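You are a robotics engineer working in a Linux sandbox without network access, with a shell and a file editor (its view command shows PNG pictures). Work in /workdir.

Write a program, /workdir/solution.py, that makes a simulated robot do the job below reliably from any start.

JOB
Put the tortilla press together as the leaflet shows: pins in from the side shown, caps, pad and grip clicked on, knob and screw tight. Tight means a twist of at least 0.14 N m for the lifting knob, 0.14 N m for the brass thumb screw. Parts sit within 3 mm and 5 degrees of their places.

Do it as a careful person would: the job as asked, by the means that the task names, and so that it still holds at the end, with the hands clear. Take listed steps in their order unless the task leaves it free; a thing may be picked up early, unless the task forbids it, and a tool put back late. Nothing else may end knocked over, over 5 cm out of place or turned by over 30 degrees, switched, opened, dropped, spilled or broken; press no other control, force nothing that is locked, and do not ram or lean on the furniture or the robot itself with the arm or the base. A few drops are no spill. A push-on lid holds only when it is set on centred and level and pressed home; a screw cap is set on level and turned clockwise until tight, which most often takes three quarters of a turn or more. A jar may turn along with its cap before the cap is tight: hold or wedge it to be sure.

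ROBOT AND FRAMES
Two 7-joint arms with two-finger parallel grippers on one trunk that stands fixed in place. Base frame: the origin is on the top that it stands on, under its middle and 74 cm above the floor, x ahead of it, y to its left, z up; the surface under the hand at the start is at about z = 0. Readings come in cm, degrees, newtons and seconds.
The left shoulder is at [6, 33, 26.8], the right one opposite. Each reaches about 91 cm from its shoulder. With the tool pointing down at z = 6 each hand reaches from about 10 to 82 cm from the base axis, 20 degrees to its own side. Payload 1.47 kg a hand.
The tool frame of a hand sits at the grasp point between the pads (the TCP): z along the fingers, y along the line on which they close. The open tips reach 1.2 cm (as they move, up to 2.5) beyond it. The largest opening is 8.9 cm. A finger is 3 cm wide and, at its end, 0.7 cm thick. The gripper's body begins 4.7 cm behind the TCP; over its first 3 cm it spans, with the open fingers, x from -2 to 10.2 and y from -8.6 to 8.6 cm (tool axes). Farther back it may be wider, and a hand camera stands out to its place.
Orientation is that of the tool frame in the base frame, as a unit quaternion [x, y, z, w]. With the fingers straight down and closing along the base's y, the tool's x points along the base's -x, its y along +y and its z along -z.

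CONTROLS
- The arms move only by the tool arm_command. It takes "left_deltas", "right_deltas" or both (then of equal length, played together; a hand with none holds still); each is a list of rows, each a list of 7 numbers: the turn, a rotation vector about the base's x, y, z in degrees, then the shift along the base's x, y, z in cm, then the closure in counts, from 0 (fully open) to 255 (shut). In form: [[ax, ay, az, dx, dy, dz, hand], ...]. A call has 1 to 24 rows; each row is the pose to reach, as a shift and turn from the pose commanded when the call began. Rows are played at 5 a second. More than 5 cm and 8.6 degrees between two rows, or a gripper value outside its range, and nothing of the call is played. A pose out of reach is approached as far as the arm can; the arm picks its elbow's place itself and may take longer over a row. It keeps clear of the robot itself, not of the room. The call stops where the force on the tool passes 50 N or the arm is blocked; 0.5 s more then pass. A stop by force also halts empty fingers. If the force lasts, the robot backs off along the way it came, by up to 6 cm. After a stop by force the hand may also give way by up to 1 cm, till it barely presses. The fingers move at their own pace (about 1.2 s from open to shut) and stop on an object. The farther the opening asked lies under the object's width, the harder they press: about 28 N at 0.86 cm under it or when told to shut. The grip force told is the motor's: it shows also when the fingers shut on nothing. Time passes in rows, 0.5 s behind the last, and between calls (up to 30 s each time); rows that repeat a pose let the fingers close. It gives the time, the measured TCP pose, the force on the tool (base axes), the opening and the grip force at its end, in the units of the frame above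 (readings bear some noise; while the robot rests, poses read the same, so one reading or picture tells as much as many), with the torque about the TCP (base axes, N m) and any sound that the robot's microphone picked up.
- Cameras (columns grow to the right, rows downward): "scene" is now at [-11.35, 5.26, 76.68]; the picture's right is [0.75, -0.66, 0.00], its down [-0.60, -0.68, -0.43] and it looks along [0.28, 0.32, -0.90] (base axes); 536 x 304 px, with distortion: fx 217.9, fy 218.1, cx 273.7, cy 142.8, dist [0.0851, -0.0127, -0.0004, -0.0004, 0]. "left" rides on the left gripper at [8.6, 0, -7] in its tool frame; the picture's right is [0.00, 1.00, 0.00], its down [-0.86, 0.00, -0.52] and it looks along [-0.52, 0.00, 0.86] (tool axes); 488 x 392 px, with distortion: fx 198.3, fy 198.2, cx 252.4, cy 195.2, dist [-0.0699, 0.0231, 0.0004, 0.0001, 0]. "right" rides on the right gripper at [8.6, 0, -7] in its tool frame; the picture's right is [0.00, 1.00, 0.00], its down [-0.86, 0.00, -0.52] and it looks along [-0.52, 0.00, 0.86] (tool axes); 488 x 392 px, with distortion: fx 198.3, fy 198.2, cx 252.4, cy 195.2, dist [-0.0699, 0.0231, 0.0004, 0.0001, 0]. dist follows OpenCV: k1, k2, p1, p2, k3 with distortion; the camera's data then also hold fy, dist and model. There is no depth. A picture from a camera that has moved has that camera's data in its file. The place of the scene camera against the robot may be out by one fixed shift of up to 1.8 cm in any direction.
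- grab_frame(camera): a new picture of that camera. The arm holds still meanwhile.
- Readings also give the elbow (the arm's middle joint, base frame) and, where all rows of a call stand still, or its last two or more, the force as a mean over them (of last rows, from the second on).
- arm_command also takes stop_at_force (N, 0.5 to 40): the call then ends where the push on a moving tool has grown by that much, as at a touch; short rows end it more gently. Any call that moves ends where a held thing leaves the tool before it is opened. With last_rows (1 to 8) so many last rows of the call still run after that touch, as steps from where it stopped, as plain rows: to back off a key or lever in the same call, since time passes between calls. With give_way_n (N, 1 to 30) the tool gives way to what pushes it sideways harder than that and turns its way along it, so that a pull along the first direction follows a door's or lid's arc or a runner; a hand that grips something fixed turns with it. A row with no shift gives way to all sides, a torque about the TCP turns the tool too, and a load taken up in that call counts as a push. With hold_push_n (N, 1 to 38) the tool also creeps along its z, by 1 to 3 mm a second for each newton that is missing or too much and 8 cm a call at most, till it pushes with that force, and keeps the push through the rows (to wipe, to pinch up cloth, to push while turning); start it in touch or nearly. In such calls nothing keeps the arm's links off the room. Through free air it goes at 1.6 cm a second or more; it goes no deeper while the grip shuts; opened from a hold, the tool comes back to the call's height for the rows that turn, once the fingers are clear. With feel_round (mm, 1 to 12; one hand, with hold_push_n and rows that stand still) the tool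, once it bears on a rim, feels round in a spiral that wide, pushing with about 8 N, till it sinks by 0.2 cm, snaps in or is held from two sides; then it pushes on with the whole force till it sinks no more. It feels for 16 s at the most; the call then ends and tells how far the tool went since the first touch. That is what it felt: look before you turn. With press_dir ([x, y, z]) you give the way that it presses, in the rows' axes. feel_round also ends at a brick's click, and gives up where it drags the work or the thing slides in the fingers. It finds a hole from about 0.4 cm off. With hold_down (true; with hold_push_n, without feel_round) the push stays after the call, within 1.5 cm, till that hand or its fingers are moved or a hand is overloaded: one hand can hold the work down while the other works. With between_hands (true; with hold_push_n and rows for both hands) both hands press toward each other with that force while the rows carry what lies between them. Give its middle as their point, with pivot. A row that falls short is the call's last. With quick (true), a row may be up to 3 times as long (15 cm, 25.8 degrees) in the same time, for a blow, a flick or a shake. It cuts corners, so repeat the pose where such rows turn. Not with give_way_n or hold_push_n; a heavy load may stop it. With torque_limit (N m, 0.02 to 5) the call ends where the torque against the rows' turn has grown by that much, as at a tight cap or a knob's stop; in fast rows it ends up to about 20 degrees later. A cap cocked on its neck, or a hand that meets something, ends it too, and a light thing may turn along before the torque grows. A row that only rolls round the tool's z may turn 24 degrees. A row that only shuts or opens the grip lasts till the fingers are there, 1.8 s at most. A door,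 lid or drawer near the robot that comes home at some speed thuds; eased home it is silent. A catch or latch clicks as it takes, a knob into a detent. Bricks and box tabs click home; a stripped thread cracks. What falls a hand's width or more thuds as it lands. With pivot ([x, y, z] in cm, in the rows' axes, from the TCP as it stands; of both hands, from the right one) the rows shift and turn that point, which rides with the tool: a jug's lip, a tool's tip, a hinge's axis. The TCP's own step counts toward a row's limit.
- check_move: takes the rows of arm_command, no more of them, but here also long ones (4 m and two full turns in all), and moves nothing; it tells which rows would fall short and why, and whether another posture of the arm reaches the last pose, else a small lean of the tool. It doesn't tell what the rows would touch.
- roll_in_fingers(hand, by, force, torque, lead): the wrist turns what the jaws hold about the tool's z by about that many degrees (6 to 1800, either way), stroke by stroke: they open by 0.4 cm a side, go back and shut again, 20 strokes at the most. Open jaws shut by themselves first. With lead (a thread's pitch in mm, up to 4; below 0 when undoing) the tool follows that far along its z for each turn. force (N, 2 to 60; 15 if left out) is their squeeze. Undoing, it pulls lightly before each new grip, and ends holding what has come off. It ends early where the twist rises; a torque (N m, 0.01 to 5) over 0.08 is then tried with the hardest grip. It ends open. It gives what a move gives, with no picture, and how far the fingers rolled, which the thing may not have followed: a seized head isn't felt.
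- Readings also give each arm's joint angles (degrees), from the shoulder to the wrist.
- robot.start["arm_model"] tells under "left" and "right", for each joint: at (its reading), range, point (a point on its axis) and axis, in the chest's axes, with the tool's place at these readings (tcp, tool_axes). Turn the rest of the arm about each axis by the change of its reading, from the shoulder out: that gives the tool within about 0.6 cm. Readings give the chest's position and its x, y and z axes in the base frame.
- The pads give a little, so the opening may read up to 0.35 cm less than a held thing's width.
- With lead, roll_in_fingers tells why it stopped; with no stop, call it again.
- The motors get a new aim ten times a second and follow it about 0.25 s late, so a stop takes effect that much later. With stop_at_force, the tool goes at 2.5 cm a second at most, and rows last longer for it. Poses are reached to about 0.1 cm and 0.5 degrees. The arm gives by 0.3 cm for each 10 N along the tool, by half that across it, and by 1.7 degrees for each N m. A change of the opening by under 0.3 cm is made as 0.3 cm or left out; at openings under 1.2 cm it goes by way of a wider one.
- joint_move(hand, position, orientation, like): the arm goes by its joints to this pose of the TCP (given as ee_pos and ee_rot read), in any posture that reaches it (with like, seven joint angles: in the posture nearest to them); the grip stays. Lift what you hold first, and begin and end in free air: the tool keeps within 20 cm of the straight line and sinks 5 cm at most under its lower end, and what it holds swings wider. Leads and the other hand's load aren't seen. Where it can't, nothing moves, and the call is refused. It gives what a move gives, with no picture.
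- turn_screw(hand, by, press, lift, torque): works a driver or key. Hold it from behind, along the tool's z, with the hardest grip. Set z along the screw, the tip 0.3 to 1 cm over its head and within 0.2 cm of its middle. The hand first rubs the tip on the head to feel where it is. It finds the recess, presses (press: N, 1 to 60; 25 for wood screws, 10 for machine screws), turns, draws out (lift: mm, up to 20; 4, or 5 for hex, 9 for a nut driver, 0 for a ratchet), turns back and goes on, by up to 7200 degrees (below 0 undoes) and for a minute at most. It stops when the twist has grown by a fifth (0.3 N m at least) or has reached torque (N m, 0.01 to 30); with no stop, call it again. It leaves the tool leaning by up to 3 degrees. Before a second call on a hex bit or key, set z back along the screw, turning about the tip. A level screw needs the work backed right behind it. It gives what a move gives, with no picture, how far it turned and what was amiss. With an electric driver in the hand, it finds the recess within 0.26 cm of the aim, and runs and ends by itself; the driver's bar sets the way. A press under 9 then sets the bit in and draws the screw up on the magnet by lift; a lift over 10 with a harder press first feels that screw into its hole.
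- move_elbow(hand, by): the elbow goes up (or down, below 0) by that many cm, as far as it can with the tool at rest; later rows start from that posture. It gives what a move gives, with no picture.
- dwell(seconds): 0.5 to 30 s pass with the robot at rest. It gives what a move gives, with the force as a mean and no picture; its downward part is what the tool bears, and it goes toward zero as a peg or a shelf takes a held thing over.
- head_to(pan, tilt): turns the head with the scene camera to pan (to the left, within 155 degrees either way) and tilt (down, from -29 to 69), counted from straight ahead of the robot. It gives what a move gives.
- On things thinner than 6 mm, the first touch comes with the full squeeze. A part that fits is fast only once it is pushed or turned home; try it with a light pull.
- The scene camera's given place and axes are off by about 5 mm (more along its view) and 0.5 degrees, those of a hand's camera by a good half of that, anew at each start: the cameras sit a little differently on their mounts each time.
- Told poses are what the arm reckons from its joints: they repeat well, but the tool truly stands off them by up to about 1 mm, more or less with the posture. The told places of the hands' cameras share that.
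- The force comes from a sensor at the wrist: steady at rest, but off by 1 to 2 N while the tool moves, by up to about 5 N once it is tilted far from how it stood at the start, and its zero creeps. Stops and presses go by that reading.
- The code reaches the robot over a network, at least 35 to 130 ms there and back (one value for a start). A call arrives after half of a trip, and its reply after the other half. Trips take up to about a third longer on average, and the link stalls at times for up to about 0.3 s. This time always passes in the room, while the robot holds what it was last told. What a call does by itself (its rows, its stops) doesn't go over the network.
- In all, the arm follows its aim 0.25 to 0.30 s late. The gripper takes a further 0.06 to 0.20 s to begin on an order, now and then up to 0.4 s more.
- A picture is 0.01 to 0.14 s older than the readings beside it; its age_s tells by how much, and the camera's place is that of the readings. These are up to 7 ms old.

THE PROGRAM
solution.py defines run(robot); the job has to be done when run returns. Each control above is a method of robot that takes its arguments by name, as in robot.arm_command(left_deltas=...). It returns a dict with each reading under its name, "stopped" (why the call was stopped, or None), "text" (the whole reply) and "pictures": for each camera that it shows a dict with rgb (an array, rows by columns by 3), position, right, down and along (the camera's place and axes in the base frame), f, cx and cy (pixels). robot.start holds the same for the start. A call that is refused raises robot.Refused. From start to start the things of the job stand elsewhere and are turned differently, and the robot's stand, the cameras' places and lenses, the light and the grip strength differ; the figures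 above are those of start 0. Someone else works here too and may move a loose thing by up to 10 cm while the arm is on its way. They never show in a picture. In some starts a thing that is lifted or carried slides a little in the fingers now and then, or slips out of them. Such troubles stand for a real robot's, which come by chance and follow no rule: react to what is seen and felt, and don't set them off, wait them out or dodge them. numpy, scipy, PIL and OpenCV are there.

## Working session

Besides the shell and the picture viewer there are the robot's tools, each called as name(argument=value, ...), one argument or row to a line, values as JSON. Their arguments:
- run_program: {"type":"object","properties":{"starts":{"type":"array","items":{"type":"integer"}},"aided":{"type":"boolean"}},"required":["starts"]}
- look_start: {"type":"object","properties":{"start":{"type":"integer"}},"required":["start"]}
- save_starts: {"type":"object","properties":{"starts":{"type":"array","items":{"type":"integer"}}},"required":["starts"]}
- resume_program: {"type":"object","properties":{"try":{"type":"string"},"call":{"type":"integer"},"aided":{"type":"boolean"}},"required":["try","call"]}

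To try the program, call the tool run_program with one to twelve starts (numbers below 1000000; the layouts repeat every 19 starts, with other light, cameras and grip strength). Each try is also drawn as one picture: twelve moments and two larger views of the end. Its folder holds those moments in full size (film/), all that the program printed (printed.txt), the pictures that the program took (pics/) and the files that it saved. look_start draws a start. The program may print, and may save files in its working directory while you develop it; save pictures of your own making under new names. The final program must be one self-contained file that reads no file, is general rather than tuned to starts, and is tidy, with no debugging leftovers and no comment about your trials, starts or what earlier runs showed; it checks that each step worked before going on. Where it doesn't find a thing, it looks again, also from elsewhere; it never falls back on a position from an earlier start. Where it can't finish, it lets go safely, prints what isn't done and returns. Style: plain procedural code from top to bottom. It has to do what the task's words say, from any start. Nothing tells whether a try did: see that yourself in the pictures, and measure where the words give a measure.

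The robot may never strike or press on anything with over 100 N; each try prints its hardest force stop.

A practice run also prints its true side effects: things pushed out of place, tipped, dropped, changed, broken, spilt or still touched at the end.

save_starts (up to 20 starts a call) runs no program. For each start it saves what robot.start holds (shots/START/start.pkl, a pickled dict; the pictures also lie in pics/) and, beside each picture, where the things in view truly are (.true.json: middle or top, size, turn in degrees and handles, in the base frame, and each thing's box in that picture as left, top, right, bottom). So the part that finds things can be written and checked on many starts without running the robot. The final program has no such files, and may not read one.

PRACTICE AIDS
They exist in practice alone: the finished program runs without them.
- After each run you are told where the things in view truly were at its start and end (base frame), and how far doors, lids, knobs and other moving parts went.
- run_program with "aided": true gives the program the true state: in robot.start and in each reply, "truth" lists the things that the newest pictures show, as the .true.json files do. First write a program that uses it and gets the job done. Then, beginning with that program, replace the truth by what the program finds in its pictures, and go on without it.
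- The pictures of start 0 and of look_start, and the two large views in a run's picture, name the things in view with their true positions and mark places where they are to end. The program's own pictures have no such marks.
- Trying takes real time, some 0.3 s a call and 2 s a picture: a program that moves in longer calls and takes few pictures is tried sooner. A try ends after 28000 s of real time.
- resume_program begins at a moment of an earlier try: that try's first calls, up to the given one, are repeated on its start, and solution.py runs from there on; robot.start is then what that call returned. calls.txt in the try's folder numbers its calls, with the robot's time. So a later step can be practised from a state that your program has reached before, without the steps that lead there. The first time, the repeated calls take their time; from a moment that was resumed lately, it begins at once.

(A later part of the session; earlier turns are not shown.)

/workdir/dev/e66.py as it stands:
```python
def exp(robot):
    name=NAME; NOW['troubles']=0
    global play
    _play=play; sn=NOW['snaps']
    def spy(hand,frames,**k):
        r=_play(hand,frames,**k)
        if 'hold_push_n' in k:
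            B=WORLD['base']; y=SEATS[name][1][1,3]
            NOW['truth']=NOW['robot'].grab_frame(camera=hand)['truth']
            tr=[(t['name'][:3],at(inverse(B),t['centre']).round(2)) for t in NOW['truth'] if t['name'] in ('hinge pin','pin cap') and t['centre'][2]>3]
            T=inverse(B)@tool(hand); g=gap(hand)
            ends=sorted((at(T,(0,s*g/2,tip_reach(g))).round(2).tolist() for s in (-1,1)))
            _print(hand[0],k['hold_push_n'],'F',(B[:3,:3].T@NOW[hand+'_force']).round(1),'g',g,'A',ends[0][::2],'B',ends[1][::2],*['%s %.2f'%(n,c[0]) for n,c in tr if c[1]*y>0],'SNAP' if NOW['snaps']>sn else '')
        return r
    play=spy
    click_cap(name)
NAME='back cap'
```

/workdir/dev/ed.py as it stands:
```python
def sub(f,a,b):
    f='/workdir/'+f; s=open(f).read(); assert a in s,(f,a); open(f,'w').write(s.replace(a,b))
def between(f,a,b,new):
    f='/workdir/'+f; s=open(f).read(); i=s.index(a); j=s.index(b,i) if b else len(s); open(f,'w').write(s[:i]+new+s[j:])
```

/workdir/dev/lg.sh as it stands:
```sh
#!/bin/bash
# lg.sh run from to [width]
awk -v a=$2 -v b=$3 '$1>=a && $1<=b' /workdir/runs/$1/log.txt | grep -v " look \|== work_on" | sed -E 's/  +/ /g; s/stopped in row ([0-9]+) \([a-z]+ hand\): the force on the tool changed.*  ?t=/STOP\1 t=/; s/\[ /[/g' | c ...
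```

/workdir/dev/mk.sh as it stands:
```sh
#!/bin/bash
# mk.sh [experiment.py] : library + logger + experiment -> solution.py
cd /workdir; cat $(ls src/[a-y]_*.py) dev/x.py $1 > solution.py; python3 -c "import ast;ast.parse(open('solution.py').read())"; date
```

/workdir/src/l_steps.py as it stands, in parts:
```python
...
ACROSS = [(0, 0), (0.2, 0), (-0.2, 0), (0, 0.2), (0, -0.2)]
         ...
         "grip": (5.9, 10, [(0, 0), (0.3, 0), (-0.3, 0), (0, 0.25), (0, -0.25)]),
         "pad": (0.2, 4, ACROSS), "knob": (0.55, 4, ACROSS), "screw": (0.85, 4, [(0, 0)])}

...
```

resume_program(
  try="045_start66",
  call=117,
  aided=true,
)

```text
start 66: the program ran to its end; ended at 245 s after 27 calls; force stops 0; side effects: none; picture: runs/051_start66/film.png
truly, at the start (base frame, cm): press base middle [33.0, 10.8, 2.4], turned -94.0 degrees; press liner middle [41.4, 30.1, 1.2], turned -88.0 degrees; top plate middle [21.9, 32.3, 1.6], turned 8.0 degrees; press lever middle [32.7, -8.5, 3.3], turned -90.0 degrees; hinge pin middle [22.6, -17.8, 2.1], turned -180.0 degrees; hinge pin middle [27.6, -17.8, 2.1], turned -180.0 degrees; pin cap middle [22.6, -24.9, 1.6], turned 180.0 degrees; pin cap middle [27.6, -24.9, 1.6], turned 180.0 degrees; lever pad middle [40.1, -25.9, 1.5], turned -162.0 degrees; lifting knob middle [7.7, 6.2, 1.5], turned -138.0 degrees; brass thumb screw middle [37.5, -3.0, 1.3], turned 48.0 degrees; lever grip middle [39.7, -15.1, 1.9], turned -90.0 degrees; press leaflet middle [63.4, 7.5, 13.3], turned -90.0 degrees; parts board middle [34.0, -16.0, 2.6], turned -90.0 degrees; rubber pad middle [22.2, 30.9, 0.1], turned -82.0 degrees; sausage slice middle [35.5, -32.7, 1.5], turned -90.0 degrees
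truly, at the end (base frame, cm): press base middle [33.0, 10.8, 2.4], turned -94.0 degrees; press liner middle [32.8, 9.3, 3.4], turned -94.0 degrees; top plate middle [34.4, 10.6, 4.0], turned -94.0 degrees; press lever middle [32.8, -8.5, 3.3], turned -90.0 degrees; hinge pin middle [22.6, -17.8, 2.1], turned -180.0 degrees; hinge pin middle [42.6, 10.5, 3.5], turned 176.0 degrees; pin cap middle [22.7, -24.9, 1.6], turned 180.0 degrees; pin cap middle [42.3, 6.3, 3.5], turned 176.0 degrees; lever pad middle [40.1, -25.9, 1.5], turned -162.0 degrees; lifting knob middle [7.7, 6.2, 1.5], turned -138.0 degrees; brass thumb screw middle [37.5, -3.0, 1.3], turned 48.0 degrees; lever grip middle [39.7, -15.1, 1.9], turned -90.0 degrees; press leaflet middle [63.4, 7.5, 13.3], turned -90.0 degrees; parts board middle [34.0, -16.0, 2.6], turned -90.0 degrees; rubber pad middle [22.2, 30.9, 0.1], turned -82.0 degrees; cheese cube middle [42.0, -38.7, 1.7], turned -82.0 degrees
l 8 F [-1.6 -3.3  7.7] g 8.93 A [-3.21, 4.25] B [5.7, 3.68] hin -0.35 pin 4.06 
l 18 F [-5.5 -6.9 18.3] g 8.95 A [-3.4, 4.16] B [5.52, 3.45] hin -0.35 pin 4.06 
l 28 F [-9.1 -9.9 28.3] g 9.05 A [-3.67, 4.08] B [5.34, 3.27] hin -0.35 pin 4.07 
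l 28 F [-2.5 -7.9 31.7] g 8.09 A [-3.14, 4.22] B [4.92, 3.47] hin -0.35 pin 4.07 
l 25 F [-1.5 -3.  25.5] g 7.99 A [-3.13, 4.19] B [4.83, 3.5] hin -0.35 pin 4.07 
l 22 F [ 1.1  0.8 22.2] g 7.92 A [-3.12, 4.22] B [4.78, 3.61] hin -0.35 pin 3.97 SNAP
l 19 F [ 2.4  2.4 19.2] g 7.75 A [-2.95, 4.24] B [4.77, 3.66] hin -0.35 pin 3.97 SNAP
l 16 F [ 2.6  3.6 16.2] g 7.75 A [-2.96, 4.24] B [4.76, 3.66] hin -0.35 pin 3.97 SNAP
l 13 F [ 2.7  5.2 13.6] g 7.73 A [-2.95, 4.23] B [4.76, 3.69] hin -0.35 pin 3.97 SNAP
l 2 F [3.8 9.3 0.6] g 7.63 A [-2.98, 4.25] B [4.64, 3.77] hin -0.45 pin 3.77 SNAP
[144 245] cpu 1
```

```bash
cd /workdir && python3 dev/emb.py 045_start94 139 dev/e66.py
```

```text
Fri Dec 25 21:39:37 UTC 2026
state of call 139
```

resume_program(
  try="045_start94",
  call=139,
  aided=true,
)

```text
start 94: the program ran to its end; ended at 282 s after 29 calls; force stops 0; side effects: none; picture: runs/052_start94/film.png
truly, at the start (base frame, cm): press base middle [33.9, 28.7, 2.4], turned -78.0 degrees; press liner middle [40.9, 53.4, 1.2], turned -90.0 degrees; top plate middle [20.0, 51.2, 1.6], turned -88.0 degrees; press lever middle [35.0, 11.0, 3.3], turned -88.0 degrees; hinge pin middle [25.2, 1.2, 2.1], turned -178.0 degrees; hinge pin middle [30.2, 1.4, 2.1], turned -178.0 degrees; pin cap middle [25.6, -5.8, 1.6], turned -178.0 degrees; pin cap middle [30.6, -5.6, 1.6], turned -178.0 degrees; lever pad middle [4.5, 6.5, 0.7], turned 77.0 degrees; lifting knob middle [44.7, -3.9, 2.3], turned 128.0 degrees; brass thumb screw middle [17.8, 9.9, 1.3], turned -14.0 degrees; lever grip middle [42.2, 4.6, 1.9], turned -88.0 degrees; sausage slice middle [42.0, -12.7, 1.5], turned -82.0 degrees; press leaflet middle [63.4, 27.5, 13.3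], turned -90.0 degrees; parts board middle [36.6, 3.5, 2.6], turned -88.0 degrees; sausage slice middle [35.5, -12.7, 1.5], turned -90.0 degrees
truly, at the end (base frame, cm): press base middle [35.5, 29.6, 2.4], turned -79.0 degrees; press liner middle [35.8, 28.1, 3.4], turned -79.0 degrees; top plate middle [36.9, 29.9, 4.0], turned -79.0 degrees; press lever middle [35.0, 11.0, 3.3], turned -88.0 degrees; hinge pin middle [25.3, 1.2, 2.1], turned -178.0 degrees; hinge pin middle [44.8, 31.9, 3.5], turned -169.0 degrees; pin cap middle [25.6, -5.8, 1.6], turned -178.0 degrees; pin cap middle [45.6, 27.7, 3.5], turned -169.0 degrees; lever pad middle [4.5, 6.5, 0.7], turned 77.0 degrees; lifting knob middle [44.7, -3.9, 2.3], turned 129.0 degrees; brass thumb screw middle [17.8, 9.9, 1.3], turned -14.0 degrees; lever grip middle [42.3, 4.6, 1.9], turned -88.0 degrees; press leaflet middle [63.4, 27.5, 13.3], turned -90.0 degrees; parts board middle [36.6, 3.5, 2.6], turned -88.0 degrees; rubber pad middle [22.5, 47.9, 0.1], turned -99.0 degrees; skewer leaflet middle [63.4, -37.0, 13.3], turned -90.0 degrees
l 8 F [-1.3 -2.   7.4] g 8.93 A [-3.27, 4.2] B [5.65, 3.68] hin -0.33 pin 4.07 
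l 18 F [-5.1 -5.8 18.1] g 8.95 A [-3.46, 4.2] B [5.46, 3.53] hin -0.33 pin 4.07 
l 28 F [-8.9 -9.2 27.7] g 9.05 A [-3.73, 4.1] B [5.29, 3.3] hin -0.33 pin 4.07 
l 28 F [-1.7 -7.2 28.2] g 8.0 A [-3.15, 4.18] B [4.82, 3.43] hin -0.33 pin 3.95 SNAP
l 25 F [ 0.4 -5.4 26.5] g 7.75 A [-2.92, 4.22] B [4.8, 3.53] hin -0.33 pin 3.97 SNAP
l 22 F [ 0.8 -2.2 20.6] g 7.75 A [-2.92, 4.23] B [4.8, 3.6] hin -0.33 pin 3.97 SNAP
l 19 F [-0.6 -2.  18.6] g 7.75 A [-2.92, 4.23] B [4.8, 3.6] hin -0.33 pin 3.97 SNAP
l 16 F [-1.8 -0.8 16.6] g 7.6 A [-2.9, 4.21] B [4.67, 3.65] hin -0.42 pin 3.85 SNAP
l 13 F [-0.9  0.6 13.3] g 7.6 A [-2.9, 4.22] B [4.67, 3.66] hin -0.42 pin 3.85 SNAP
l 2 F [-0.4  5.6  3.1] g 7.6 A [-2.9, 4.22] B [4.68, 3.72] hin -0.42 pin 3.85 SNAP
[168 282] cpu 1
```

```bash
cd /workdir && python3 dev/emb.py 041_start58 145 dev/e66.py
```

```text
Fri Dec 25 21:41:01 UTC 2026
state of call 141
```

resume_program(
  try="041_start58",
  call=145,
  aided=true,
)

```text
start 58: the program ran to its end; ended at 293 s after 28 calls; force stops 0; side effects: none; picture: runs/053_start58/film.png
truly, at the start (base frame, cm): press base middle [30.2, 26.7, 2.4], turned -85.0 degrees; press liner middle [40.4, 49.4, 1.2], turned -92.0 degrees; top plate middle [19.5, 47.5, 1.6], turned 9.0 degrees; press lever middle [28.8, 10.9, 3.3], turned -93.0 degrees; hinge pin middle [18.1, 2.2, 2.1], turned 177.0 degrees; hinge pin middle [23.1, 1.9, 2.1], turned 177.0 degrees; pin cap middle [17.7, -4.9, 1.6], turned 177.0 degrees; pin cap middle [22.7, -5.2, 1.6], turned 177.0 degrees; lever pad middle [47.5, 19.0, 0.7], turned -90.0 degrees; lifting knob middle [48.2, -0.8, 1.5], turned 64.0 degrees; brass thumb screw middle [28.3, -4.5, 2.1], turned 139.0 degrees;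 lever grip middle [35.3, 3.8, 1.9], turned -93.0 degrees; sausage slice middle [42.0, -12.7, 1.5], turned -82.0 degrees; sausage slice middle [35.5, -12.7, 1.5], turned -90.0 degrees; cheese cube middle [42.0, -18.7, 1.7], turned -82.0 degrees; parts board middle [29.6, 3.3, 2.6], turned -93.0 degrees
truly, at the end (base frame, cm): press base middle [33.0, 26.8, 2.4], turned -93.0 degrees; press liner middle [32.9, 25.4, 3.4], turned -93.0 degrees; top plate middle [34.5, 26.7, 4.0], turned -93.0 degrees; press lever middle [28.8, 10.9, 3.3], turned -93.0 degrees; hinge pin middle [18.1, 2.2, 2.1], turned 177.0 degrees; hinge pin middle [42.6, 26.6, 3.5], turned 176.0 degrees; pin cap middle [17.7, -4.9, 1.6], turned 176.0 degrees; pin cap middle [42.4, 22.4, 3.5], turned 176.0 degrees; lever pad middle [47.5, 19.0, 0.7], turned -90.0 degrees; lifting knob middle [48.2, -0.8, 1.5], turned 64.0 degrees; brass thumb screw middle [28.3, -4.5, 2.1], turned 139.0 degrees; lever grip middle [35.4, 3.8, 1.9], turned -93.0 degrees; press leaflet middle [62.8, 25.3, 13.3], turned -91.0 degrees; parts board middle [29.6, 3.3, 2.6], turned -93.0 degrees; rubber pad middle [23.8, 50.5, 0.1], turned -85.0 degrees; skewer leaflet middle [63.4, -37.0, 13.3], turned -90.0 degrees
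l 8 F [-1.3 -2.3  8. ] g 8.91 A [-3.3, 4.31] B [5.59, 3.76] hin -0.37 pin 3.94 
l 18 F [-4.8 -5.3 17.1] g 8.97 A [-3.56, 4.25] B [5.39, 3.55] hin -0.37 pin 3.94 
l 28 F [-8.  -8.5 26.7] g 9.03 A [-3.79, 4.19] B [5.2, 3.35] hin -0.37 pin 3.94 
l 28 F [ 0.2 -7.4 28.4] g 7.92 A [-3.2, 4.29] B [4.68, 3.48] hin -0.37 pin 3.84 SNAP
l 25 F [ 1.8 -5.7 26.8] g 7.77 A [-3.04, 4.3] B [4.69, 3.54] hin -0.37 pin 3.83 SNAP
l 22 F [ 2.3 -3.4 21.9] g 7.68 A [-2.93, 4.33] B [4.72, 3.61] hin -0.37 pin 3.83 SNAP
l 19 F [ 1.5 -2.5 19.8] g 7.68 A [-2.93, 4.34] B [4.72, 3.65] hin -0.37 pin 3.83 SNAP
l 16 F [ 1.5  0.2 14.3] g 7.68 A [-2.93, 4.35] B [4.72, 3.69] hin -0.37 pin 3.83 SNAP
l 13 F [ 1.1 -0.1 14.4] g 7.65 A [-2.91, 4.34] B [4.71, 3.71] hin -0.37 pin 3.83 SNAP
l 2 F [1.  5.5 2.2] g 7.59 A [-2.88, 4.32] B [4.7, 3.8] hin -0.37 pin 3.83 SNAP
[173 293] cpu 1
```

```bash
cd /workdir && grep -h -o '"name": "press leaflet", "centre": \[[^]]*\]' shots/1/pics/*.true.json | head -2; dev/lg.sh 045_start67 185 275 175
```

```text
"name": "press leaflet", "centre": [62.8, 25.3, 13.3]
"name": "press leaflet", "centre": [62.8, 25.3, 13.3]
 185 328.5 push left 0.02 lim 10 at [17.86 5.31 4.41]
 185 328.5 deliver pad
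 187 332.7 travelled left [33.28 36.41 12.67] x10.3 z[0.01 -0. -1. ] q[17. -34. -26. 163. -19. 50. 18.]
 188 332.7 load share 0.56 n5 moved [-0.08 -0.01 -0. ] turned [0. -0. 0.] ERR [-0.08 -0.01 -0.09] tilt 0/0 TAKEN ERR [-0.01 0. -0.09] tilt 0/0 s0 0.56
 188 332.7 refit base True share 0.77 col 0.81 [33.41 36.38 0. ] x-79.0 z[0. 0. 1.] ERR [0.01 -0.02 0.24] yaw -0.0
 188 332.7 refit plate True share 0.83 col 0.93 [33.4 36.4 2.48] x-79.2 z[-0. -0. 1.] ERR [-0.04 -0.02 -0.04] yaw -0.2
 189 335.3 push left 0.07 lim 6 at [33.46 36.39 9.26]
 190 335.3 refit base True share 0.75 col 0.83 [33.41 36.38 0. ] x-79.1 z[0. 0. 1.] ERR [0.01 -0.02 0.24] yaw -0.1
 190 335.3 refit plate True share 0.83 col 0.92 [33.4 36.39 2.48] x-79.3 z[-0.01 -0. 1. ] ERR [-0.04 -0.03 -0.03] yaw -0.3
 191 335.3 . arm_c l [33.53, 36.41, 8.34] F [-0.3 0.1 0.6] gap 2.37 STOP9 t=338.1
 192 338.1 . arm_c l [33.42, 36.34, 8.16] F [0. 0.3 0.4] gap 2.37 STOP4 t=339.5
 193 339.5 . arm_c l [33.42, 36.34, 8.15] F [0.2 0.1 0.2] gap 2.37 STOP2 t=340.6
 193 340.6 push left 0.35 lim 4 at [33.42 36.34 8.15]
 198 345.0 . arm_c l [33.63, 36.4, 8.35] F [0. 0.2 0.3] gap 2.37 STOP8 t=347.3
 199 347.3 . arm_c l [33.63, 36.4, 8.36] F [0.1 0.1 0.7] gap 2.37 STOP2 t=348.3
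 199 348.3 push left 0.56 lim 4 at [33.63 36.4 8.36]
 203 351.5 . arm_c l [33.24, 36.35, 8.33] F [0.3 0.4 0.4] gap 2.37 STOP9 t=353.9
 204 353.9 . arm_c l [33.27, 36.45, 8.25] F [0.4 0. 0.4] gap 2.37 STOP3 t=355.1
 204 355.1 push left 0.46 lim 4 at [33.27 36.45 8.25]
 207 357.3 . arm_c l [33.44, 36.55, 8.32] F [0.2 -0.1 0.5] gap 2.37 STOP9 t=359.6
 208 359.6 . arm_c l [33.38, 36.51, 8.2] F [0.2 0.3 -0.1] gap 2.37 STOP3 t=360.9
 208 360.9 push left 0.41 lim 4 at [33.38 36.51 8.2 ]
 211 363.3 . arm_c l [33.57, 36.25, 8.4] F [0. -0.1 0.7] gap 2.37 STOP9 t=365.6
 212 365.6 . arm_c l [33.49, 36.21, 8.36] F [0.2 0.2 0.1] gap 2.37 STOP2 t=366.7
 212 366.7 push left 0.56 lim 4 at [33.49 36.21 8.36]
 213 367.9 PRINT pad: the pad does not go in
 213 367.9 deliver pad
 215 370.0 travelled left [33.48 36.36 12.74] x10.0 z[0.01 0. -1. ] q[16. -34. -25. 163. -18. 49. 17.]
 216 370.0 load share 0.56 n5 moved [-0.08 -0.01 -0. ] turned [0. -0. 0.] ERR [-0.09 -0.05 -0.02] tilt 0/1 TAKEN ERR [-0. -0.04 -0.02] tilt 0/1 s0 0.56
 216 370.0 refit base True share 0.75 col 0.79 [33.46 36.4 0. ] x-79.2 z[0. 0. 1.] ERR [0.06 -0. 0.24] yaw -0.2
 216 370.0 refit plate True share 0.84 col 0.93 [33.45 36.42 2.5 ] x-79.3 z[-0. -0. 1.] ERR [0.02 -0. -0.02] yaw -0.3
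 217 372.8 push left 0.05 lim 6 at [33.47 36.4 9.19]
 218 372.8 refit base True share 0.74 col 0.81 [33.45 36.39 0. ] x-79.3 z[0. 0. 1.] ERR [0.05 -0.01 0.24] yaw -0.3
 218 372.8 refit plate True share 0.84 col 0.92 [33.44 36.42 2.49] x-79.4 z[-0. -0. 1.] ERR [0. -0.01 -0.02] yaw -0.4
 219 372.8 . arm_c l [33.47, 36.42, 8.18] F [0.1 0.3 0.2] gap 2.37 STOP9 t=375.8
 220 375.8 . arm_c l [33.46, 36.42, 8.15] F [0.2 0.3 -0.1] gap 2.37 STOP3 t=376.9
 220 376.9 push left 0.34 lim 4 at [33.46 36.42 8.15]
 223 379.4 . arm_c l [33.76, 36.47, 8.37] F [0.4 0.3 0. ] gap 2.37 STOP8 t=381.6
 224 381.6 . arm_c l [33.75, 36.45, 8.36] F [0.1 0.4 0.5] gap 2.37 STOP3 t=382.8
 224 382.8 push left 0.55 lim 4 at [33.75 36.45 8.36]
 228 386.0 . arm_c l [33.35, 36.4, 8.18] F [0.3 0.1 0.3] gap 2.37 STOP11 t=388.7
 229 388.7 . arm_c l [33.36, 36.41, 8.16] F [0.2 0.1 0.5] gap 2.37 STOP3 t=389.8
 229 389.8 push left 0.36 lim 4 at [33.36 36.41 8.16]
 232 392.3 . arm_c l [33.5, 36.66, 8.34] F [0. -0.1 0.7] gap 2.37 STOP8 t=394.5
 233 394.5 . arm_c l [33.52, 36.66, 8.34] F [0.3 0. 0.4] gap 2.37 STOP3 t=395.8
 233 395.8 push left 0.54 lim 4 at [33.52 36.66 8.34]
 236 398.0 . arm_c l [33.53, 36.22, 8.36] F [0.3 0.3 0.5] gap 2.37 STOP8 t=400.3
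 237 400.3 . arm_c l [33.56, 36.22, 8.36] F [0.4 0.1 0.7] gap 2.37 STOP2 t=401.3
 237 401.3 push left 0.55 lim 4 at [33.56 36.22 8.36]
 238 402.5 PRINT pad: the pad does not go in
 238 402.5 deliver pad
 240 404.6 travelled left [33.53 36.43 12.76] x9.9 z[0. -0. -1.] q[15. -33. -24. 163. -17. 49. 16.]
 241 404.6 load share 0.60 n5 moved [-0.1 -0.01 -0. ] turned [0. -0. 0.] ERR [-0.06 0.02 -0.1 ] tilt 0/3 TAKEN ERR [0.04 0.03 -0.1 ] tilt 0/3 s0 0.60
 241 404.6 refit base True share 0.70 col 0.85 [33.38 36.42 0. ] x-79.2 z[0. 0. 1.] ERR [-0.02 0.02 0.24] yaw -0.2 cpu 1.1
 241 404.6 refit plate True share 0.83 col 0.93 [33.35 36.44 2.5 ] x-79.3 z[-0. -0. 1.] ERR [0.02 0.01 -0.02] yaw -0.3
 242 408.4 push left 0.08 lim 6 at [33.37 36.38 9.2 ]
 243 408.4 refit base True share 0.70 col 0.85 [33.36 36.4 0. ] x-79.3 z[0. 0. 1.] ERR [-0.04 0. 0.24] yaw -0.3 cpu 2.0
 243 408.4 refit plate True share 0.82 col 0.92 [33.32 36.43 2.47] x-79.4 z[-0. -0. 1.] ERR [-0.02 -0. -0.05] yaw -0.4
 244 413.5 push left 0.08 lim 4 at [33.43 36.48 7.83]
 246 416.1 let go
 247 417.2 travelled left [33.3 36.41 14. ] x10.4 z[0. 0.01 -1. ] q[14. -35. -22. 162. -16. 52. 16.]
 249 418.6 refit base True share 0.76 col 0.86 [33.41 36.47 0. ] x-79.3 z[0. 0. 1.] ERR [0.01 0.07 0.24] yaw -0.3
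 249 418.6 refit plate True share 0.88 col 0.93 [33.41 36.49 2.45] x-79.4 z[-0.01 -0. 1. ] ERR [0.07 0.06 -0.06] yaw -0.4
 249 418.6 refit pad True share 0.81 col 0.04 [33.4 36.5 4.71] x-79.4 z[-0.01 -0. 1. ] ERR [-0. -0. -0.09] tilt 0/0
 249 418.6 out_of_seat pad 0.10
 251 420.2 . arm_c l [33.43, 36.41, 8.64] F [0. -0.1 1.2] gap 0.0 STOP10 t=422.8
 252 422.8 . arm_c l [33.46, 36.41, 8.64] F [-0.1 -0.2 1.2] gap 0.0 STOP3 t=424.1
 252 424.1 push left 0.72 lim 6 at [33.46 36.41 8.64]
 254 425.3 . arm_c l [33.48, 36.45, 8.62] F [-2.2 -2.8 8.1] gap 0.0 t=426.5
 255 426.5 . arm_c l [33.5, 36.43, 8.61] F [-4.4 -1.1 11.5] gap 0.0 t=427.7
 256 427.7 . arm_c l [33.51, 36.45, 8.6] F [-4.2 -2.8 15.6] gap 0.0 t=429.0
 257 429.0 . arm_c l [33.51, 36.45, 8.58] F [-5.4 -2.6 18. ] gap 0.0 t=430.2
 258 430.2 . arm_c l [33.54, 36.44, 8.49] F [-7.8 -3.6 21.6] gap 0.0 ['heard: snap'] t=431.4
 259 432.6 make_room 3.0
 259 432.6 roomier 0 from [33.34 36.44 0. ] x-79.0 z[0. 0. 1.] cramp 0.9
 259 432.6 roomier 0 from [33.34 36.44 0. ] x-79.0 z[0. 0. 1.] cramp 0.9
 259 432.6 way_to_shove base None
 260 434.8 travelled left [47.88 24.92 11.43] x-0.1 z[-0.17 -0. -0.98] q[25. 8. -16. 126. 5. 56. 7.]
 262 437.4 travelled left [45.74 21.51 11.48] x-59.8 z[-0.08 0.15 -0.98] q[28. 4. -8. 131. -7. 53. -36.]
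 264 442.0 travelled left [45.8 28.51 11.46] x59.8 z[-0.08 -0.15 -0.98] q[19. -0. -16. 137. 12. 48. 54.]
 265 442.0 search knob mark 1.41 [43.64 24.89 -0.07] x0.0 z[0. -0. 1.] ERR [0.04 -0.01 -0.12] tilt 0/0 cpu 2.8
 265 442.0 fetch knob
 265 442.0 way_to_seat left cost 0.3 start-tool [43.64 24.89 3.61] x-20.0 z[-0. 0. -1.] goal-tool [30.3 40.99 7.23] x40.0 z[0.01 0. -1. ] cpu 1.7
 266 450.2 travelled left [43.61 24.81 11.58] x-19.9 z[-0. 0. -1.] q[24. -6. -11. 144. -2. 42. -6.]
 268 451.9 loose knob mark 1.51 [43.62 24.9 -0.07] x2.5 z[0. -0. 1.] ERR [0.02 -0. -0.12] tilt 0/0
 270 453.2 loose knob mark 1.49 [43.59 24.9 -0.07] x9.6 z[0. -0. 1.] ERR [-0.01 0. -0.12] tilt 0/0
 271 455.4 push left 0.06 lim 6 at [43.6 24.86 3.57]
 274 458.9 closed on knob gap 2.76 at [43.58 24.86 3.67] x-19.9 z[0. -0.01 -1. ]
 275 460.3 push left 0.03 lim 10 at [43.58 24.89 5.17]
 275 460.3 deliver knob
```

```bash
cd /workdir && cat runs/045_start80/printed.txt; dev/lg.sh 045_start80 338 445 150 | grep -v "STOP" | cut -c1-150
```

```text
[50 108] liner: the liner is not where it was
[392 970] front pin: the front pin does not go in
[413 1003] front pin: the front pin stops short of its seat
[562 1273] The press is put together.
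[562 1273] cpu 124
 339 888.9 travelled left [41.15 27.03 15.26] x-9.5 z[-0. 0. -1.] q[2. -16. 8. 146. 2. 50. -2.]
 340 888.9 load share 0.78 n5 moved [-0.05 0. 0. ] turned [0. 0. -0.] ERR [-0.13 0.03 0.05] yaw 0.5 TAKEN ERR [-0.08 0.02 0.05] yaw 0.5 s0 0.72
 340 888.9 refit base True share 0.81 col 0.56 [38.58 27.49 0. ] x80.2 z[0. 0. 1.] ERR [-0.02 -0.01 0.24] yaw 0.2
 341 892.2 push left 0.05 lim 6 at [41.18 27.12 11.75]
 342 892.2 refit base True share 0.82 col 0.49 [38.59 27.48 0. ] x80.3 z[0. 0. 1.] ERR [-0.01 -0.02 0.24] yaw 0.3
 343 896.2 push left 0.10 lim 3 at [41.17 26.97 10.22]
 344 898.5 push left 0.10 lim 5 at [41.21 27.08 8.96]
 346 901.2 let go
 347 902.5 travelled left [41.03 27.07 12.82] x-9.8 z[-0. -0. -1.] q[2. -13. 7. 148. 3. 45. -2.]
 349 903.7 travelled left [41.17 27.1 13.97] x-9.8 z[-0. -0. -1.] q[2. -14. 7. 148. 3. 47. -2.]
 351 904.8 refit base True share 0.80 col 0.50 [38.61 27.49 0. ] x80.1 z[0. 0. 1.] ERR [0.01 -0.01 0.24] yaw 0.1
 351 904.8 refit lever True share 0.72 col 0.30 [48.1 25.93 3.56] x80.6 z[-0.01 -0.01 1. ] ERR [-0.02 0.03 -0.09] yaw 0.6
 351 904.8 make_room 3.0
 351 904.8 roomier 0 from [38.59 27.54 0. ] x80.1 z[0. 0. 1.] cramp 0.0
 351 904.8 roomier 0 from [38.59 27.54 0. ] x80.1 z[0. 0. 1.] cramp 0.0
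 351 904.8 way_to_shove base None
 351 904.8 fetch front pin
 351 904.8 way_to_seat left cost 1.1 start-tool [21.47 7.47 3.7 ] x-92.0 z[-0. -0. -1.] goal-tool [47.23 21.17 5.2 ] x80.1 z[0. 0. -1.]
 352 909.5 travelled left [21.47 7.43 11.63] x-91.9 z[-0. 0.01 -1. ] q[37. -25. 24. 159. 14. 45. -44.]
 354 910.3 refit board True share 0.99 col 0.52 [32.73 4.25 0. ] x-91.8 z[0. 0. 1.] ERR [0.03 -0.05 0. ] yaw 0.2
 354 910.3 loose front pin mark 1.38 [21.12 -1.64 2.1 ] x89.0 z[0.03 1. -0. ] ERR [0.05 0.11 -0. ] tilt 90/90
 356 911.8 loose front pin mark 1.18 [21.13 -1.63 2.1 ] x88.7 z[0.03 1. -0. ] ERR [0.05 0.12 -0. ] tilt 90/90
 359 916.0 push left 0.02 lim 6 at [21.38 7.47 3.72]
 360 917.9 closed on front pin gap 1.53 at [21.38 7.48 3.72] x-91.6 z[-0.01 -0. -1. ]
 361 919.5 push left 0.08 lim 10 at [21.43 7.43 5.25]
 361 919.5 deliver front pin
 364 927.2 travelled left [45.98 13.55 8.77] x80.0 z[0. 0. -1.] q[9. 8. 17. 133. -4. 39. 109.]
 365 927.2 load share 0.73 n5 moved [-0.03 0.02 0. ] turned [0. -0. -0.] ERR [-0.01 -0.09 0.13] tilt 90/92 TAKEN ERR [-0.03 -0.06 0.13] tilt 90/92 s0 
 365 927.2 refit base True share 0.68 col 0.51 [38.57 27.38 0. ] x80.7 z[0. 0. 1.] ERR [-0.03 -0.12 0.24] yaw 0.7
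 366 930.6 push left 0.08 lim 6 at [45.91 13.58 5.23]
 367 930.6 refit base True share 0.68 col 0.49 [38.54 27.4 0. ] x80.8 z[0. 0. 1.] ERR [-0.06 -0.1 0.24] yaw 0.8 cpu 1.2
 369 935.9 push left 0.88 lim 6 at [46.01 14.05 5.22]
 374 943.1 push left 0.88 lim 6 at [45.93 14.07 5.58]
 378 949.5 push left 0.87 lim 6 at [46.02 14.06 4.92]
 383 956.5 push left 0.84 lim 6 at [46.1 14.08 5.94]
 387 962.6 push left 0.86 lim 6 at [45.66 14.13 5.23]
 391 968.9 push left 0.85 lim 6 at [46.3 14.03 5.19]
 392 970.1 PRINT front pin: the front pin does not go in
 392 970.1 deliver front pin
 394 972.6 travelled left [45.95 13.59 8.78] x80.3 z[-0. 0. -1.] q[10. 8. 16. 133. -4. 40. 109.]
 395 972.6 load share 0.70 n5 moved [-0.09 0.02 0.43] turned [-0. -0. -0.] ERR [0.01 -0.1 0.13] tilt 90/97 TAKEN ERR [0.01 -0.01 0.56] tilt 90/97 s0 0
 395 972.6 refit base True share 0.70 col 0.50 [38.54 27.39 0. ] x80.8 z[0. 0. 1.] ERR [-0.06 -0.11 0.24] yaw 0.8
 396 975.8 push left 0.07 lim 6 at [45.93 13.57 5.7 ]
 397 975.8 refit base True share 0.72 col 0.50 [38.54 27.4 0. ] x80.8 z[0. 0. 1.] ERR [-0.06 -0.1 0.24] yaw 0.8 cpu 1.2
 399 980.9 push left 0.93 lim 6 at [46. 14.07 5.61]
 403 986.9 push left 0.88 lim 6 at [45.99 14.12 6.01]
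 407 993.0 push left 0.90 lim 6 at [46.03 14.09 5.3 ]
 410 997.9 push left 0.07 lim 6 at [46.25 14.99 6.32]
 412 1000.9 push left 5.40 lim 6 at [46.34 15.99 6.2 ]
 413 1002.7 PRINT front pin: the front pin stops short of its seat
 413 1002.7 set_down 
 416 1008.2 travelled left [37.1 48.48 7.65] x0.2 z[-0.08 0. -1. ] q[-14. -5. -12. 150. -5. 39. -22.]
 417 1012.3 push left 0.07 lim 4 at [37.13 48.53 3.05]
 419 1015.0 let go
 419 1015.0 find front pin
 421 1018.0 travelled left [46.28 51.39 20.33] x29.7 z[-0.15 -0.09 -0.98] q[-14. 4. -12. 114. 2. 72. 4.]
 423 1020.7 travelled left [46.31 45.61 20.26] x-29.8 z[-0.15 0.09 -0.98] q[-8. -2. -6. 122. -8. 67. -40.]
 425 1025.3 travelled left [41.43 54.17 20.38] x90.2 z[0. -0.17 -0.98] q[-20. -5. -14. 126. 8. 65. 52.]
 426 1025.3 search front pin mark 1.26 [46.1 48.67 0.22] x-178.3 z[-1. -0.03 0.08] ERR [-0.03 0.04 -0.02] tilt 86/94 cpu 6.1
 427 1035.4 travelled left [41.58 26.86 13.05] x-9.7 z[-0.17 0.03 -0.98] q[4. -5. 6. 138. 1. 57. -0.]
 429 1036.7 travelled left [41.49 27. 14.18] x-9.6 z[-0.17 0.03 -0.98] q[4. -6. 6. 138. 1. 59. -1.]
 431 1037.5 refit base True share 0.74 col 0.41 [38.55 27.52 0. ] x80.5 z[0. 0. 1.] ERR [-0.05 -0.08 0.24] yaw 0.5
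 431 1037.5 refit lever True share 0.73 col 0.32 [47.97 26.05 3.44] x81.0 z[0. -0.01 1. ] ERR [-0.14 -0. -0.11] yaw -0.0
 432 1040.9 travelled left [45.12 50.53 11.42] x29.9 z[-0.15 -0.08 -0.98] q[-14. 8. -11. 125. 3. 56. 3.]
 434 1043.5 travelled left [45.07 46.5 11.54] x-30.0 z[-0.15 0.09 -0.98] q[-11. 4. -5. 132. -8. 52. -40.]
 436 1048.2 travelled left [41.56 52.57 11.45] x90.2 z[0. -0.17 -0.98] q[-17. 2. -15. 135. 12. 50. 50.]
 437 1048.2 search front pin mark 1.18 [46.15 48.56 0.28] x-179.6 z[-1. -0.01 0.08] ERR [0.02 0.03 0.03] tilt 86/94 cpu 5.6
 437 1048.2 fetch front pin
 437 1048.2 way_to_seat left cost 1.2 start-tool [37.24 48.49 3.07] x0.4 z[-0.08 -0. -1. ] goal-tool [47.2 21.25 5.7 ] x80.5 z[0. 0. -1.]
 438 1057.4 travelled left [37.28 48.49 11.06] x0.5 z[-0.08 -0. -1. ] q[-12. -9. -13. 147. -6. 46. -21.]
 440 1058.3 loose front pin mark 1.58 [46.09 48.49 0.27] x179.9 z[-1. 0. 0.08] ERR [-0.04 -0.01 0.02] tilt 86/94
 442 1059.7 loose front pin mark 1.52 [46.09 48.48 0.26] x180.0 z[-1. 0. 0.08] ERR [-0.05 -0.02 0.01] tilt 86/94
 443 1061.8 push left 0.06 lim 6 at [37.14 48.45 3.02]
 444 1063.3 closed on front pin gap 1.55 at [37.15 48.45 3.02] x0.0 z[-0.08 0. -1. ]
 445 1064.8 push left 0.03 lim 10 at [37.16 48.47 4.5 ]
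 445 1064.8 deliver front pin
```

```bash
cd /workdir && grep -H -E "slipped|turned in the fingers" runs/*/printed.txt | sed 's/runs\///; s/\/printed.txt//'; ls -d runs/0[2-4]*_start* | wc -l; cat src/g_find.py
```

```text
027_start4:[404 941] grip: the grip has slipped out of the fingers
032_start18:[116 196] back cap: the back cap has slipped out of the fingers
036_start13:[50 100] liner: the liner has slipped out of the fingers
036_start21:[108 215] plate: the plate has slipped out of the fingers
036_start21:[466 1109] front cap: the front cap has slipped out of the fingers
036_start30:[174 303] pad: the pad has turned in the fingers
038_start21:[467 1160] grip: the grip has slipped out of the fingers
038_start33:[66 124] plate: the plate has turned in the fingers
038_start33:[305 796] lever: the lever has slipped out of the fingers
041_start51:[127 222] back cap: the back cap has slipped out of the fingers
044_start68:[249 596] screw: the screw has slipped out of the fingers
045_start88:[80 152] plate: the plate has turned in the fingers
047_start105:grip: the grip has slipped out of the fingers
047_start95:grip: the grip has slipped out of the fingers
047_start98:knob: the knob has slipped out of the fingers
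047_start99:pad: the pad has slipped out of the fingers
127
# ---------------------------------------------------------------- finding parts by their colours

CELL = 0.25
CORNER = np.array([-15.0, -60.0])
GRID = np.stack(np.meshgrid(np.arange(380), np.arange(680), indexing="ij"), axis=-1) * CELL + CORNER
WOOD = {}


def cells(points):
    """Row and column indices of points in the maps of the table."""
    index = np.rint((np.asarray(points)[..., :2] - CORNER) / CELL).astype(np.int32)
    return np.clip(index[..., 0], 0, GRID.shape[0] - 1), np.clip(index[..., 1], 0, GRID.shape[1] - 1)


def fill_hull(image, uv, value):
    hull = cv2.convexHull(np.rint(uv * 8).astype(np.int32))
    cv2.fillConvexPoly(image, hull, float(value), shift=3)


def covered(view, part, T):
    """The pixels that a shape covers."""
    mask, local = np.zeros(view["rgb"].shape[:2], np.uint8), inverse(eye_of(view)) @ T
    for piece in part:
        if "corners" in piece and at(local, piece["corners"])[:, 2].min() > 1.5:
            fill_hull(mask, pixels(view, at(local, piece["corners"])), 1)
    return mask


def grown(mask, by):
    return cv2.dilate(mask, cv2.getStructuringElement(cv2.MORPH_ELLIPSE, (2 * by + 1, 2 * by + 1)))


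def ramp(values, start, end):
    return np.clip((values - start) / (end - start), 0, 1)


def colours(view):
    """How much each pixel looks like each sort of surface, judged against the table's wood; and which show the room."""
    if "colours" not in view:
        own = [covered(view, part, T) for part, T in (view["hand"], (view["robot"], np.eye(4)), *view["loads"])]
        room = 1 - grown(np.max(own, axis=0), 3)
        red, green, blue = np.log(view["soft"] + 6).transpose(2, 0, 1)
        tones = np.stack([green, red - green, green - blue], axis=-1)
        wood = WOOD.get(view["camera"], np.array([4.8, 0.2, 0.35]))
        for tolerance in ([0.7, 0.1, 0.12], [0.3, 0.05, 0.06]):
            alike = (abs(tones - wood) < tolerance).all(axis=-1) & (room > 0)
            if alike.mean() > 0.04:
                bright = tones[alike][tones[alike][:, 0] > np.percentile(tones[alike][:, 0], 90) - 0.35]
                wood = np.median(bright, axis=0)
        WOOD.setdefault(view["camera"], wood)
        light, warm, yellow = (tones - wood).transpose(2, 0, 1)
        grey = ramp(warm, -0.05, -0.12) * ramp(yellow, -0.12, -0.21) * ramp(yellow, -0.62, -0.5)
        glint = ramp(view["soft"][..., 0], 225, 245) * ramp(yellow, -0.1, 0.05) * ramp(light, 0.4, 0.55)
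        view["colours"] = {
            "room": room.astype(np.float32), "light": light,
            "white": grey * ramp(light, -0.25, 0.1), "metal": grey * ramp(light, -0.7, -0.4), "dark": grey * ramp(light, -0.15, -0.45),
            "gold": np.maximum(ramp(yellow, 0.15, 0.35) * ramp(abs(warm), 0.2, 0.13), glint),
            "blue": ramp(yellow, -0.48, -0.62), "red": ramp(warm - yellow, 0.3, 0.45) * ramp(yellow, -0.05, -0.12),
            "wood": ramp(abs(warm), 0.12, 0.07) * ramp(abs(yellow), 0.2, 0.12) * ramp(light, -0.6, -0.35),
            "brown": ramp(abs(warm - 0.05), 0.14, 0.09) * ramp(abs(yellow + 0.09), 0.16, 0.1) * ramp(light, -0.15, -0.35)}
    return view["colours"]


def shows(view, point):
    local = at(inverse(eye_of(view)), [point])
    uv = pixels(view, local)
    return bool(local[0, 2] > 2 and in_picture(view, uv, 8)[0] and sample(colours(view)["room"], uv[None])[0, 0] > 0.5)


def from_above(views, sorts, height):
    """Maps of some sorts of surface on a level plane, and of where any view shows that plane."""
    sums = np.zeros(GRID.shape[:2] + (len(sorts) + 1,), np.float32)
    plane = np.dstack([GRID, np.full(GRID.shape[:2], height)])
    for view in views:
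        local = at(inverse(eye_of(view)), plane)
        uv, tones = pixels(view, local), colours(view)
        steep = (eye_of(view)[2, 3] - height) / np.linalg.norm(local, axis=-1)
        weight = sample(tones["room"], uv) * in_picture(view, uv) * (local[..., 2] > 2) * steep ** 8
        sums += np.dstack([sample(tones[sort], uv) * weight for sort in sorts] + [weight])
    seen = sums[..., -1] > 1e-3
    return [sums[..., i] / np.maximum(sums[..., -1], 1e-3) * seen for i in range(len(sorts))], seen.astype(np.float32)


def likely_places(name, views, allowed, count):
    """The middles and yaws at which the outline of a part fits its colour best, seen from above."""
    kind = kind_of(name)
    small = kind in ("cap", "pad", "knob", "screw")
    discs = [disc for disc in ("liner", "plate") if BEARER.get(disc) == name]
    sorts = {COLOUR[member] for member in [kind] + discs}
    pieces = shape_of(name) + [piece for disc in discs for piece in placed(SHAPES[disc], SEATS[disc][1])]
    (wood, brown, *own), seen = from_above(views, ("wood", "brown", *sorts), 0.8 if kind in ("liner", "plate", "board") else 1.6)
    own, half = np.minimum(sum(own), 1), int((np.ptp(CORNERS[kind], axis=0).max() * 0.65 + 2.5) / CELL)
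    best, best_yaw = np.full(own.shape, -9.0, np.float32), np.zeros(own.shape)
    for yaw in [0] if small else range(0, 360, 10):
        inside, T = np.zeros((2 * half + 1,) * 2, np.uint8), resting(name, (0, 0), yaw, RESTS.get(kind, (0,))[0])
        for piece in pieces:
            if "corners" in piece:
                fill_hull(inside, at(T, piece["corners"])[:, 1::-1] / CELL + half, 1)
        around = grown(inside, 6) - grown(inside, 2)
        if small:
            inside = 1 - grown(1 - inside, 1)
        share = [cv2.filter2D(layer, -1, (mask / mask.sum()).astype(np.float32), borderType=cv2.BORDER_CONSTANT)
                 for layer, mask in ((own, inside), (seen, inside), (own, around), (np.minimum(wood + brown, 1), around), (seen, around))]
        score = share[0] / np.maximum(share[1], 0.7) + (0.5 * share[3] - share[2]) / np.maximum(share[4], 0.5)
        best, best_yaw = np.maximum(best, score), np.where(score > best, yaw, best_yaw)
    best[~allowed] = -9
    places = []
    for _ in range(count):
        peak = np.unravel_index(best.argmax(), best.shape)
        if best[peak] > 0.5:
            places.append((GRID[peak], best_yaw[peak], float(best[peak])))
        best[np.linalg.norm(GRID - GRID[peak], axis=-1) < (3 if small else 8)] = -9
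    return places


def colour_match(name, T, views):
    """How much more of the part's colour lies inside its outline than around it."""
    inner, outer = [], []
    for view in views:
        tones, mask = colours(view), covered(view, PLAIN[kind_of(name)], T)
        free = tones["room"] > 0
        for part, place in borne_by(name, T):
            free &= covered(view, part, place) == 0
        own = tones[COLOUR[kind_of(name)]]
        inner.append(own[free & (grown(1 - mask, 1) == 0)])
        outer.append(own[free & (grown(mask, 4) > grown(mask, 1))])
    inner, outer = np.concatenate(inner), np.concatenate(outer)
    return float(inner.mean() - outer.mean()) if min(len(inner), len(outer)) > 5 else 0.0


def ends_match(name, T, views):
    """Above zero where the part's open end shows a hole and its closed end none, below zero the other way round."""
    kind, votes = kind_of(name), []
    for view, outward in itertools.product(views, (-1, 1)) if kind in FACE else ():
        eye, centre = eye_of(view)[:3, 3], at(T, Z * CORNERS[kind][:, 2].max() * (outward > 0))
        facing, (up, across, _) = unit(eye - centre) @ T[:3, 2] * outward, axes_about(T[:3, 2], eye - centre).T
        spots = np.array([centre + up * rise + across * side for rise in (-0.12, 0, 0.12) for side in (-FACE[kind], FACE[kind], -0.1, 0.1)])
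        uv, in_hand = project(view, spots), inverse(view["tool"])
        if facing > 0.2 and in_picture(view, uv).all() and not hidden_by(view["hand"][0], at(in_hand, eye), at(in_hand, spots)).any():
            light = sample(colours(view)["light"], uv[None]).reshape(3, 4)
            hole = ramp((light[:, :2].min(axis=1) - light[:, 2:].mean(axis=1)).max(), 0.12, 0.35)
            votes.append(-outward * (hole - (1 - hole) * ramp(facing, 0.2, 0.8)))
    return float(np.clip(np.sum(votes), -1, 1))


def fit_thing(name, T, views, freedom=ON_FLOOR, pivot=None, reaches=WIDE, whole=True):
    """Fits a thing among its neighbours; if whole, together with the parts that are known to be fast on it."""
    riders = [other for other in family(name) if whole and other in DONE]
    part = shape_of(name) + [piece for other in riders for piece in placed(shape_of(other), inverse(WORLD[name]) @ WORLD[other])]
    pivot = frame(middle_of(name, T)) if pivot is None else pivot
    return fit(part, T, views, freedom, pivot, reaches, neighbours(name, T, riders))


def judged(name, T, views, freedom=ON_FLOOR, reaches=WIDE):
    """Fits a thing; gives a mark for the fit, at best about 2, and the frame."""
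    T, share = fit_thing(name, T, views, freedom, reaches=reaches)
    return share + colour_match(name, T, views) + 0.2 * ends_match(name, T, views), T


def best_rest(name, point, floor, views):
    """Tries all the ways in which a round part can lie where the views show it at a point. Gives the best mark and frame."""
    kind, sight = kind_of(name), point - np.mean([eye_of(view)[:3, 3] for view in views], axis=0)
    tries = []
    for tilt in RESTS[kind] + LEANS.get(kind, ()):
        for yaw in [0] if tilt in (0, 180) else range(0, 360, 30):
            T = resting(name, point, yaw, tilt, floor)
            bulk = at(T, BULK[kind])
            T = shifted(T, point + sight * (bulk[2] - point[2]) / sight[2] - bulk)
            T, share = fit(shape_of(name), T, views, ON_FLOOR, frame(at(T, BULK[kind])), (8, 5, 3))
            tries.append((share + colour_match(name, T, views) + (tilt in (0, 180)), tilt, T))
    found = []
    for _, tilt, T in sorted(tries, key=lambda tried: -tried[0])[:7]:
        if tilt in RESTS[kind]:
            found.append(judged(name, T, views, reaches=NARROW))
        mark, T = judged(name, T, views, ANYHOW)
        lowest = at(T, CORNERS[kind])[:, 2].min()
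        if len(views) > 1 and lowest > -0.2 and (lowest > floor + 0.6 or abs(angle(T[:3, 2], Z) - rest_of(name, T)) > 9):
            found.append((mark - 0.2, T))
    return max(found, key=lambda tried: tried[0], default=(0.0, None))


def stripe_match(T, views):
    """How much whiter the front wall of a base is than its back wall."""
    whiteness = [0.0]
    for view in views:
        spots = project(view, at(T, [[(x, end * 11.15, 3.4) for x in np.linspace(-2, 2, 9)] for end in (-1, 1)]))
        shown = in_picture(view, spots) * sample(colours(view)["room"], spots)
        grey = sample(colours(view)["metal"] * ramp(colours(view)["light"], -0.5, -0.2), spots)
        whiteness.append(float(np.mean((grey - 0.3) * shown, axis=1) @ [1, -1]))
    return max(whiteness, key=abs)


def search(name, views, allowed):
    """Looks for a part all over some views. Gives the best mark and frame."""
    kind, found = kind_of(name), [(0.0, None)]
    floors = heights({other: T for other, T in all_but(name).items() if other in ("base", "board", "liner", "plate")})
    for middle, yaw, score in likely_places(name, views, allowed, 3):
        near = [view for view in views if shows(view, (*middle, 1.0))]
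        near = sorted(near, key=lambda view: np.linalg.norm(eye_of(view)[:2, 3] - middle))[:3]
        if not near:
            continue
        floor = 0.0 if kind in ("base", "board") else float(np.median(floors[np.linalg.norm(GRID - middle, axis=-1) < 1]))
        if kind in RESTS:
            tries = [best_rest(name, np.r_[middle, 1.6], floor, near)]
        elif kind in ("liner", "plate"):
            tries = [judged(name, resting(name, middle, yaw, 0, floor) @ flat(0, 0, turned), near) for turned in range(0, 360, 30)]
        else:
            starts = NEARBY if family(name) and score > 0.9 else NEARBY[:1]
            yaws = [yaw, yaw + 180] + ([heading(WORLD[name][:3, 0])] if name in WORLD else [])
            tries = [judged(name, resting(name, middle, turned, 0, floor) @ start, near) for turned in yaws for start in starts]
        if kind in ("base", "board") and name in WORLD:
            tries = [(mark + 0.2 * T[:3, 0] @ WORLD[name][:3, 0], T) for mark, T in tries]
        elif kind == "base":
            tries = [(mark + 0.4 * stripe_match(T, near), T) for mark, T in tries]
        elif kind == "board":
            tries = [(mark + 0.2 * sum(colour_match(part, T @ CRADLES[part], near) for part in CRADLES), T) for mark, T in tries]
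        found += [(mark + score - 1.3, T) for mark, T in tries]
    return max(found, key=lambda tried: tried[0])
```

```bash
cd /workdir && python3 - <<'E'
exec(open('/workdir/dev/ed.py').read())
sub('src/l_steps.py','"pad": (0.2, 4, ACROSS)','"pad": (0.2, 7, ACROSS)')
E
dev/mk.sh; cp -r src old/src_054
```

```text
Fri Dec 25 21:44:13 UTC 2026
```

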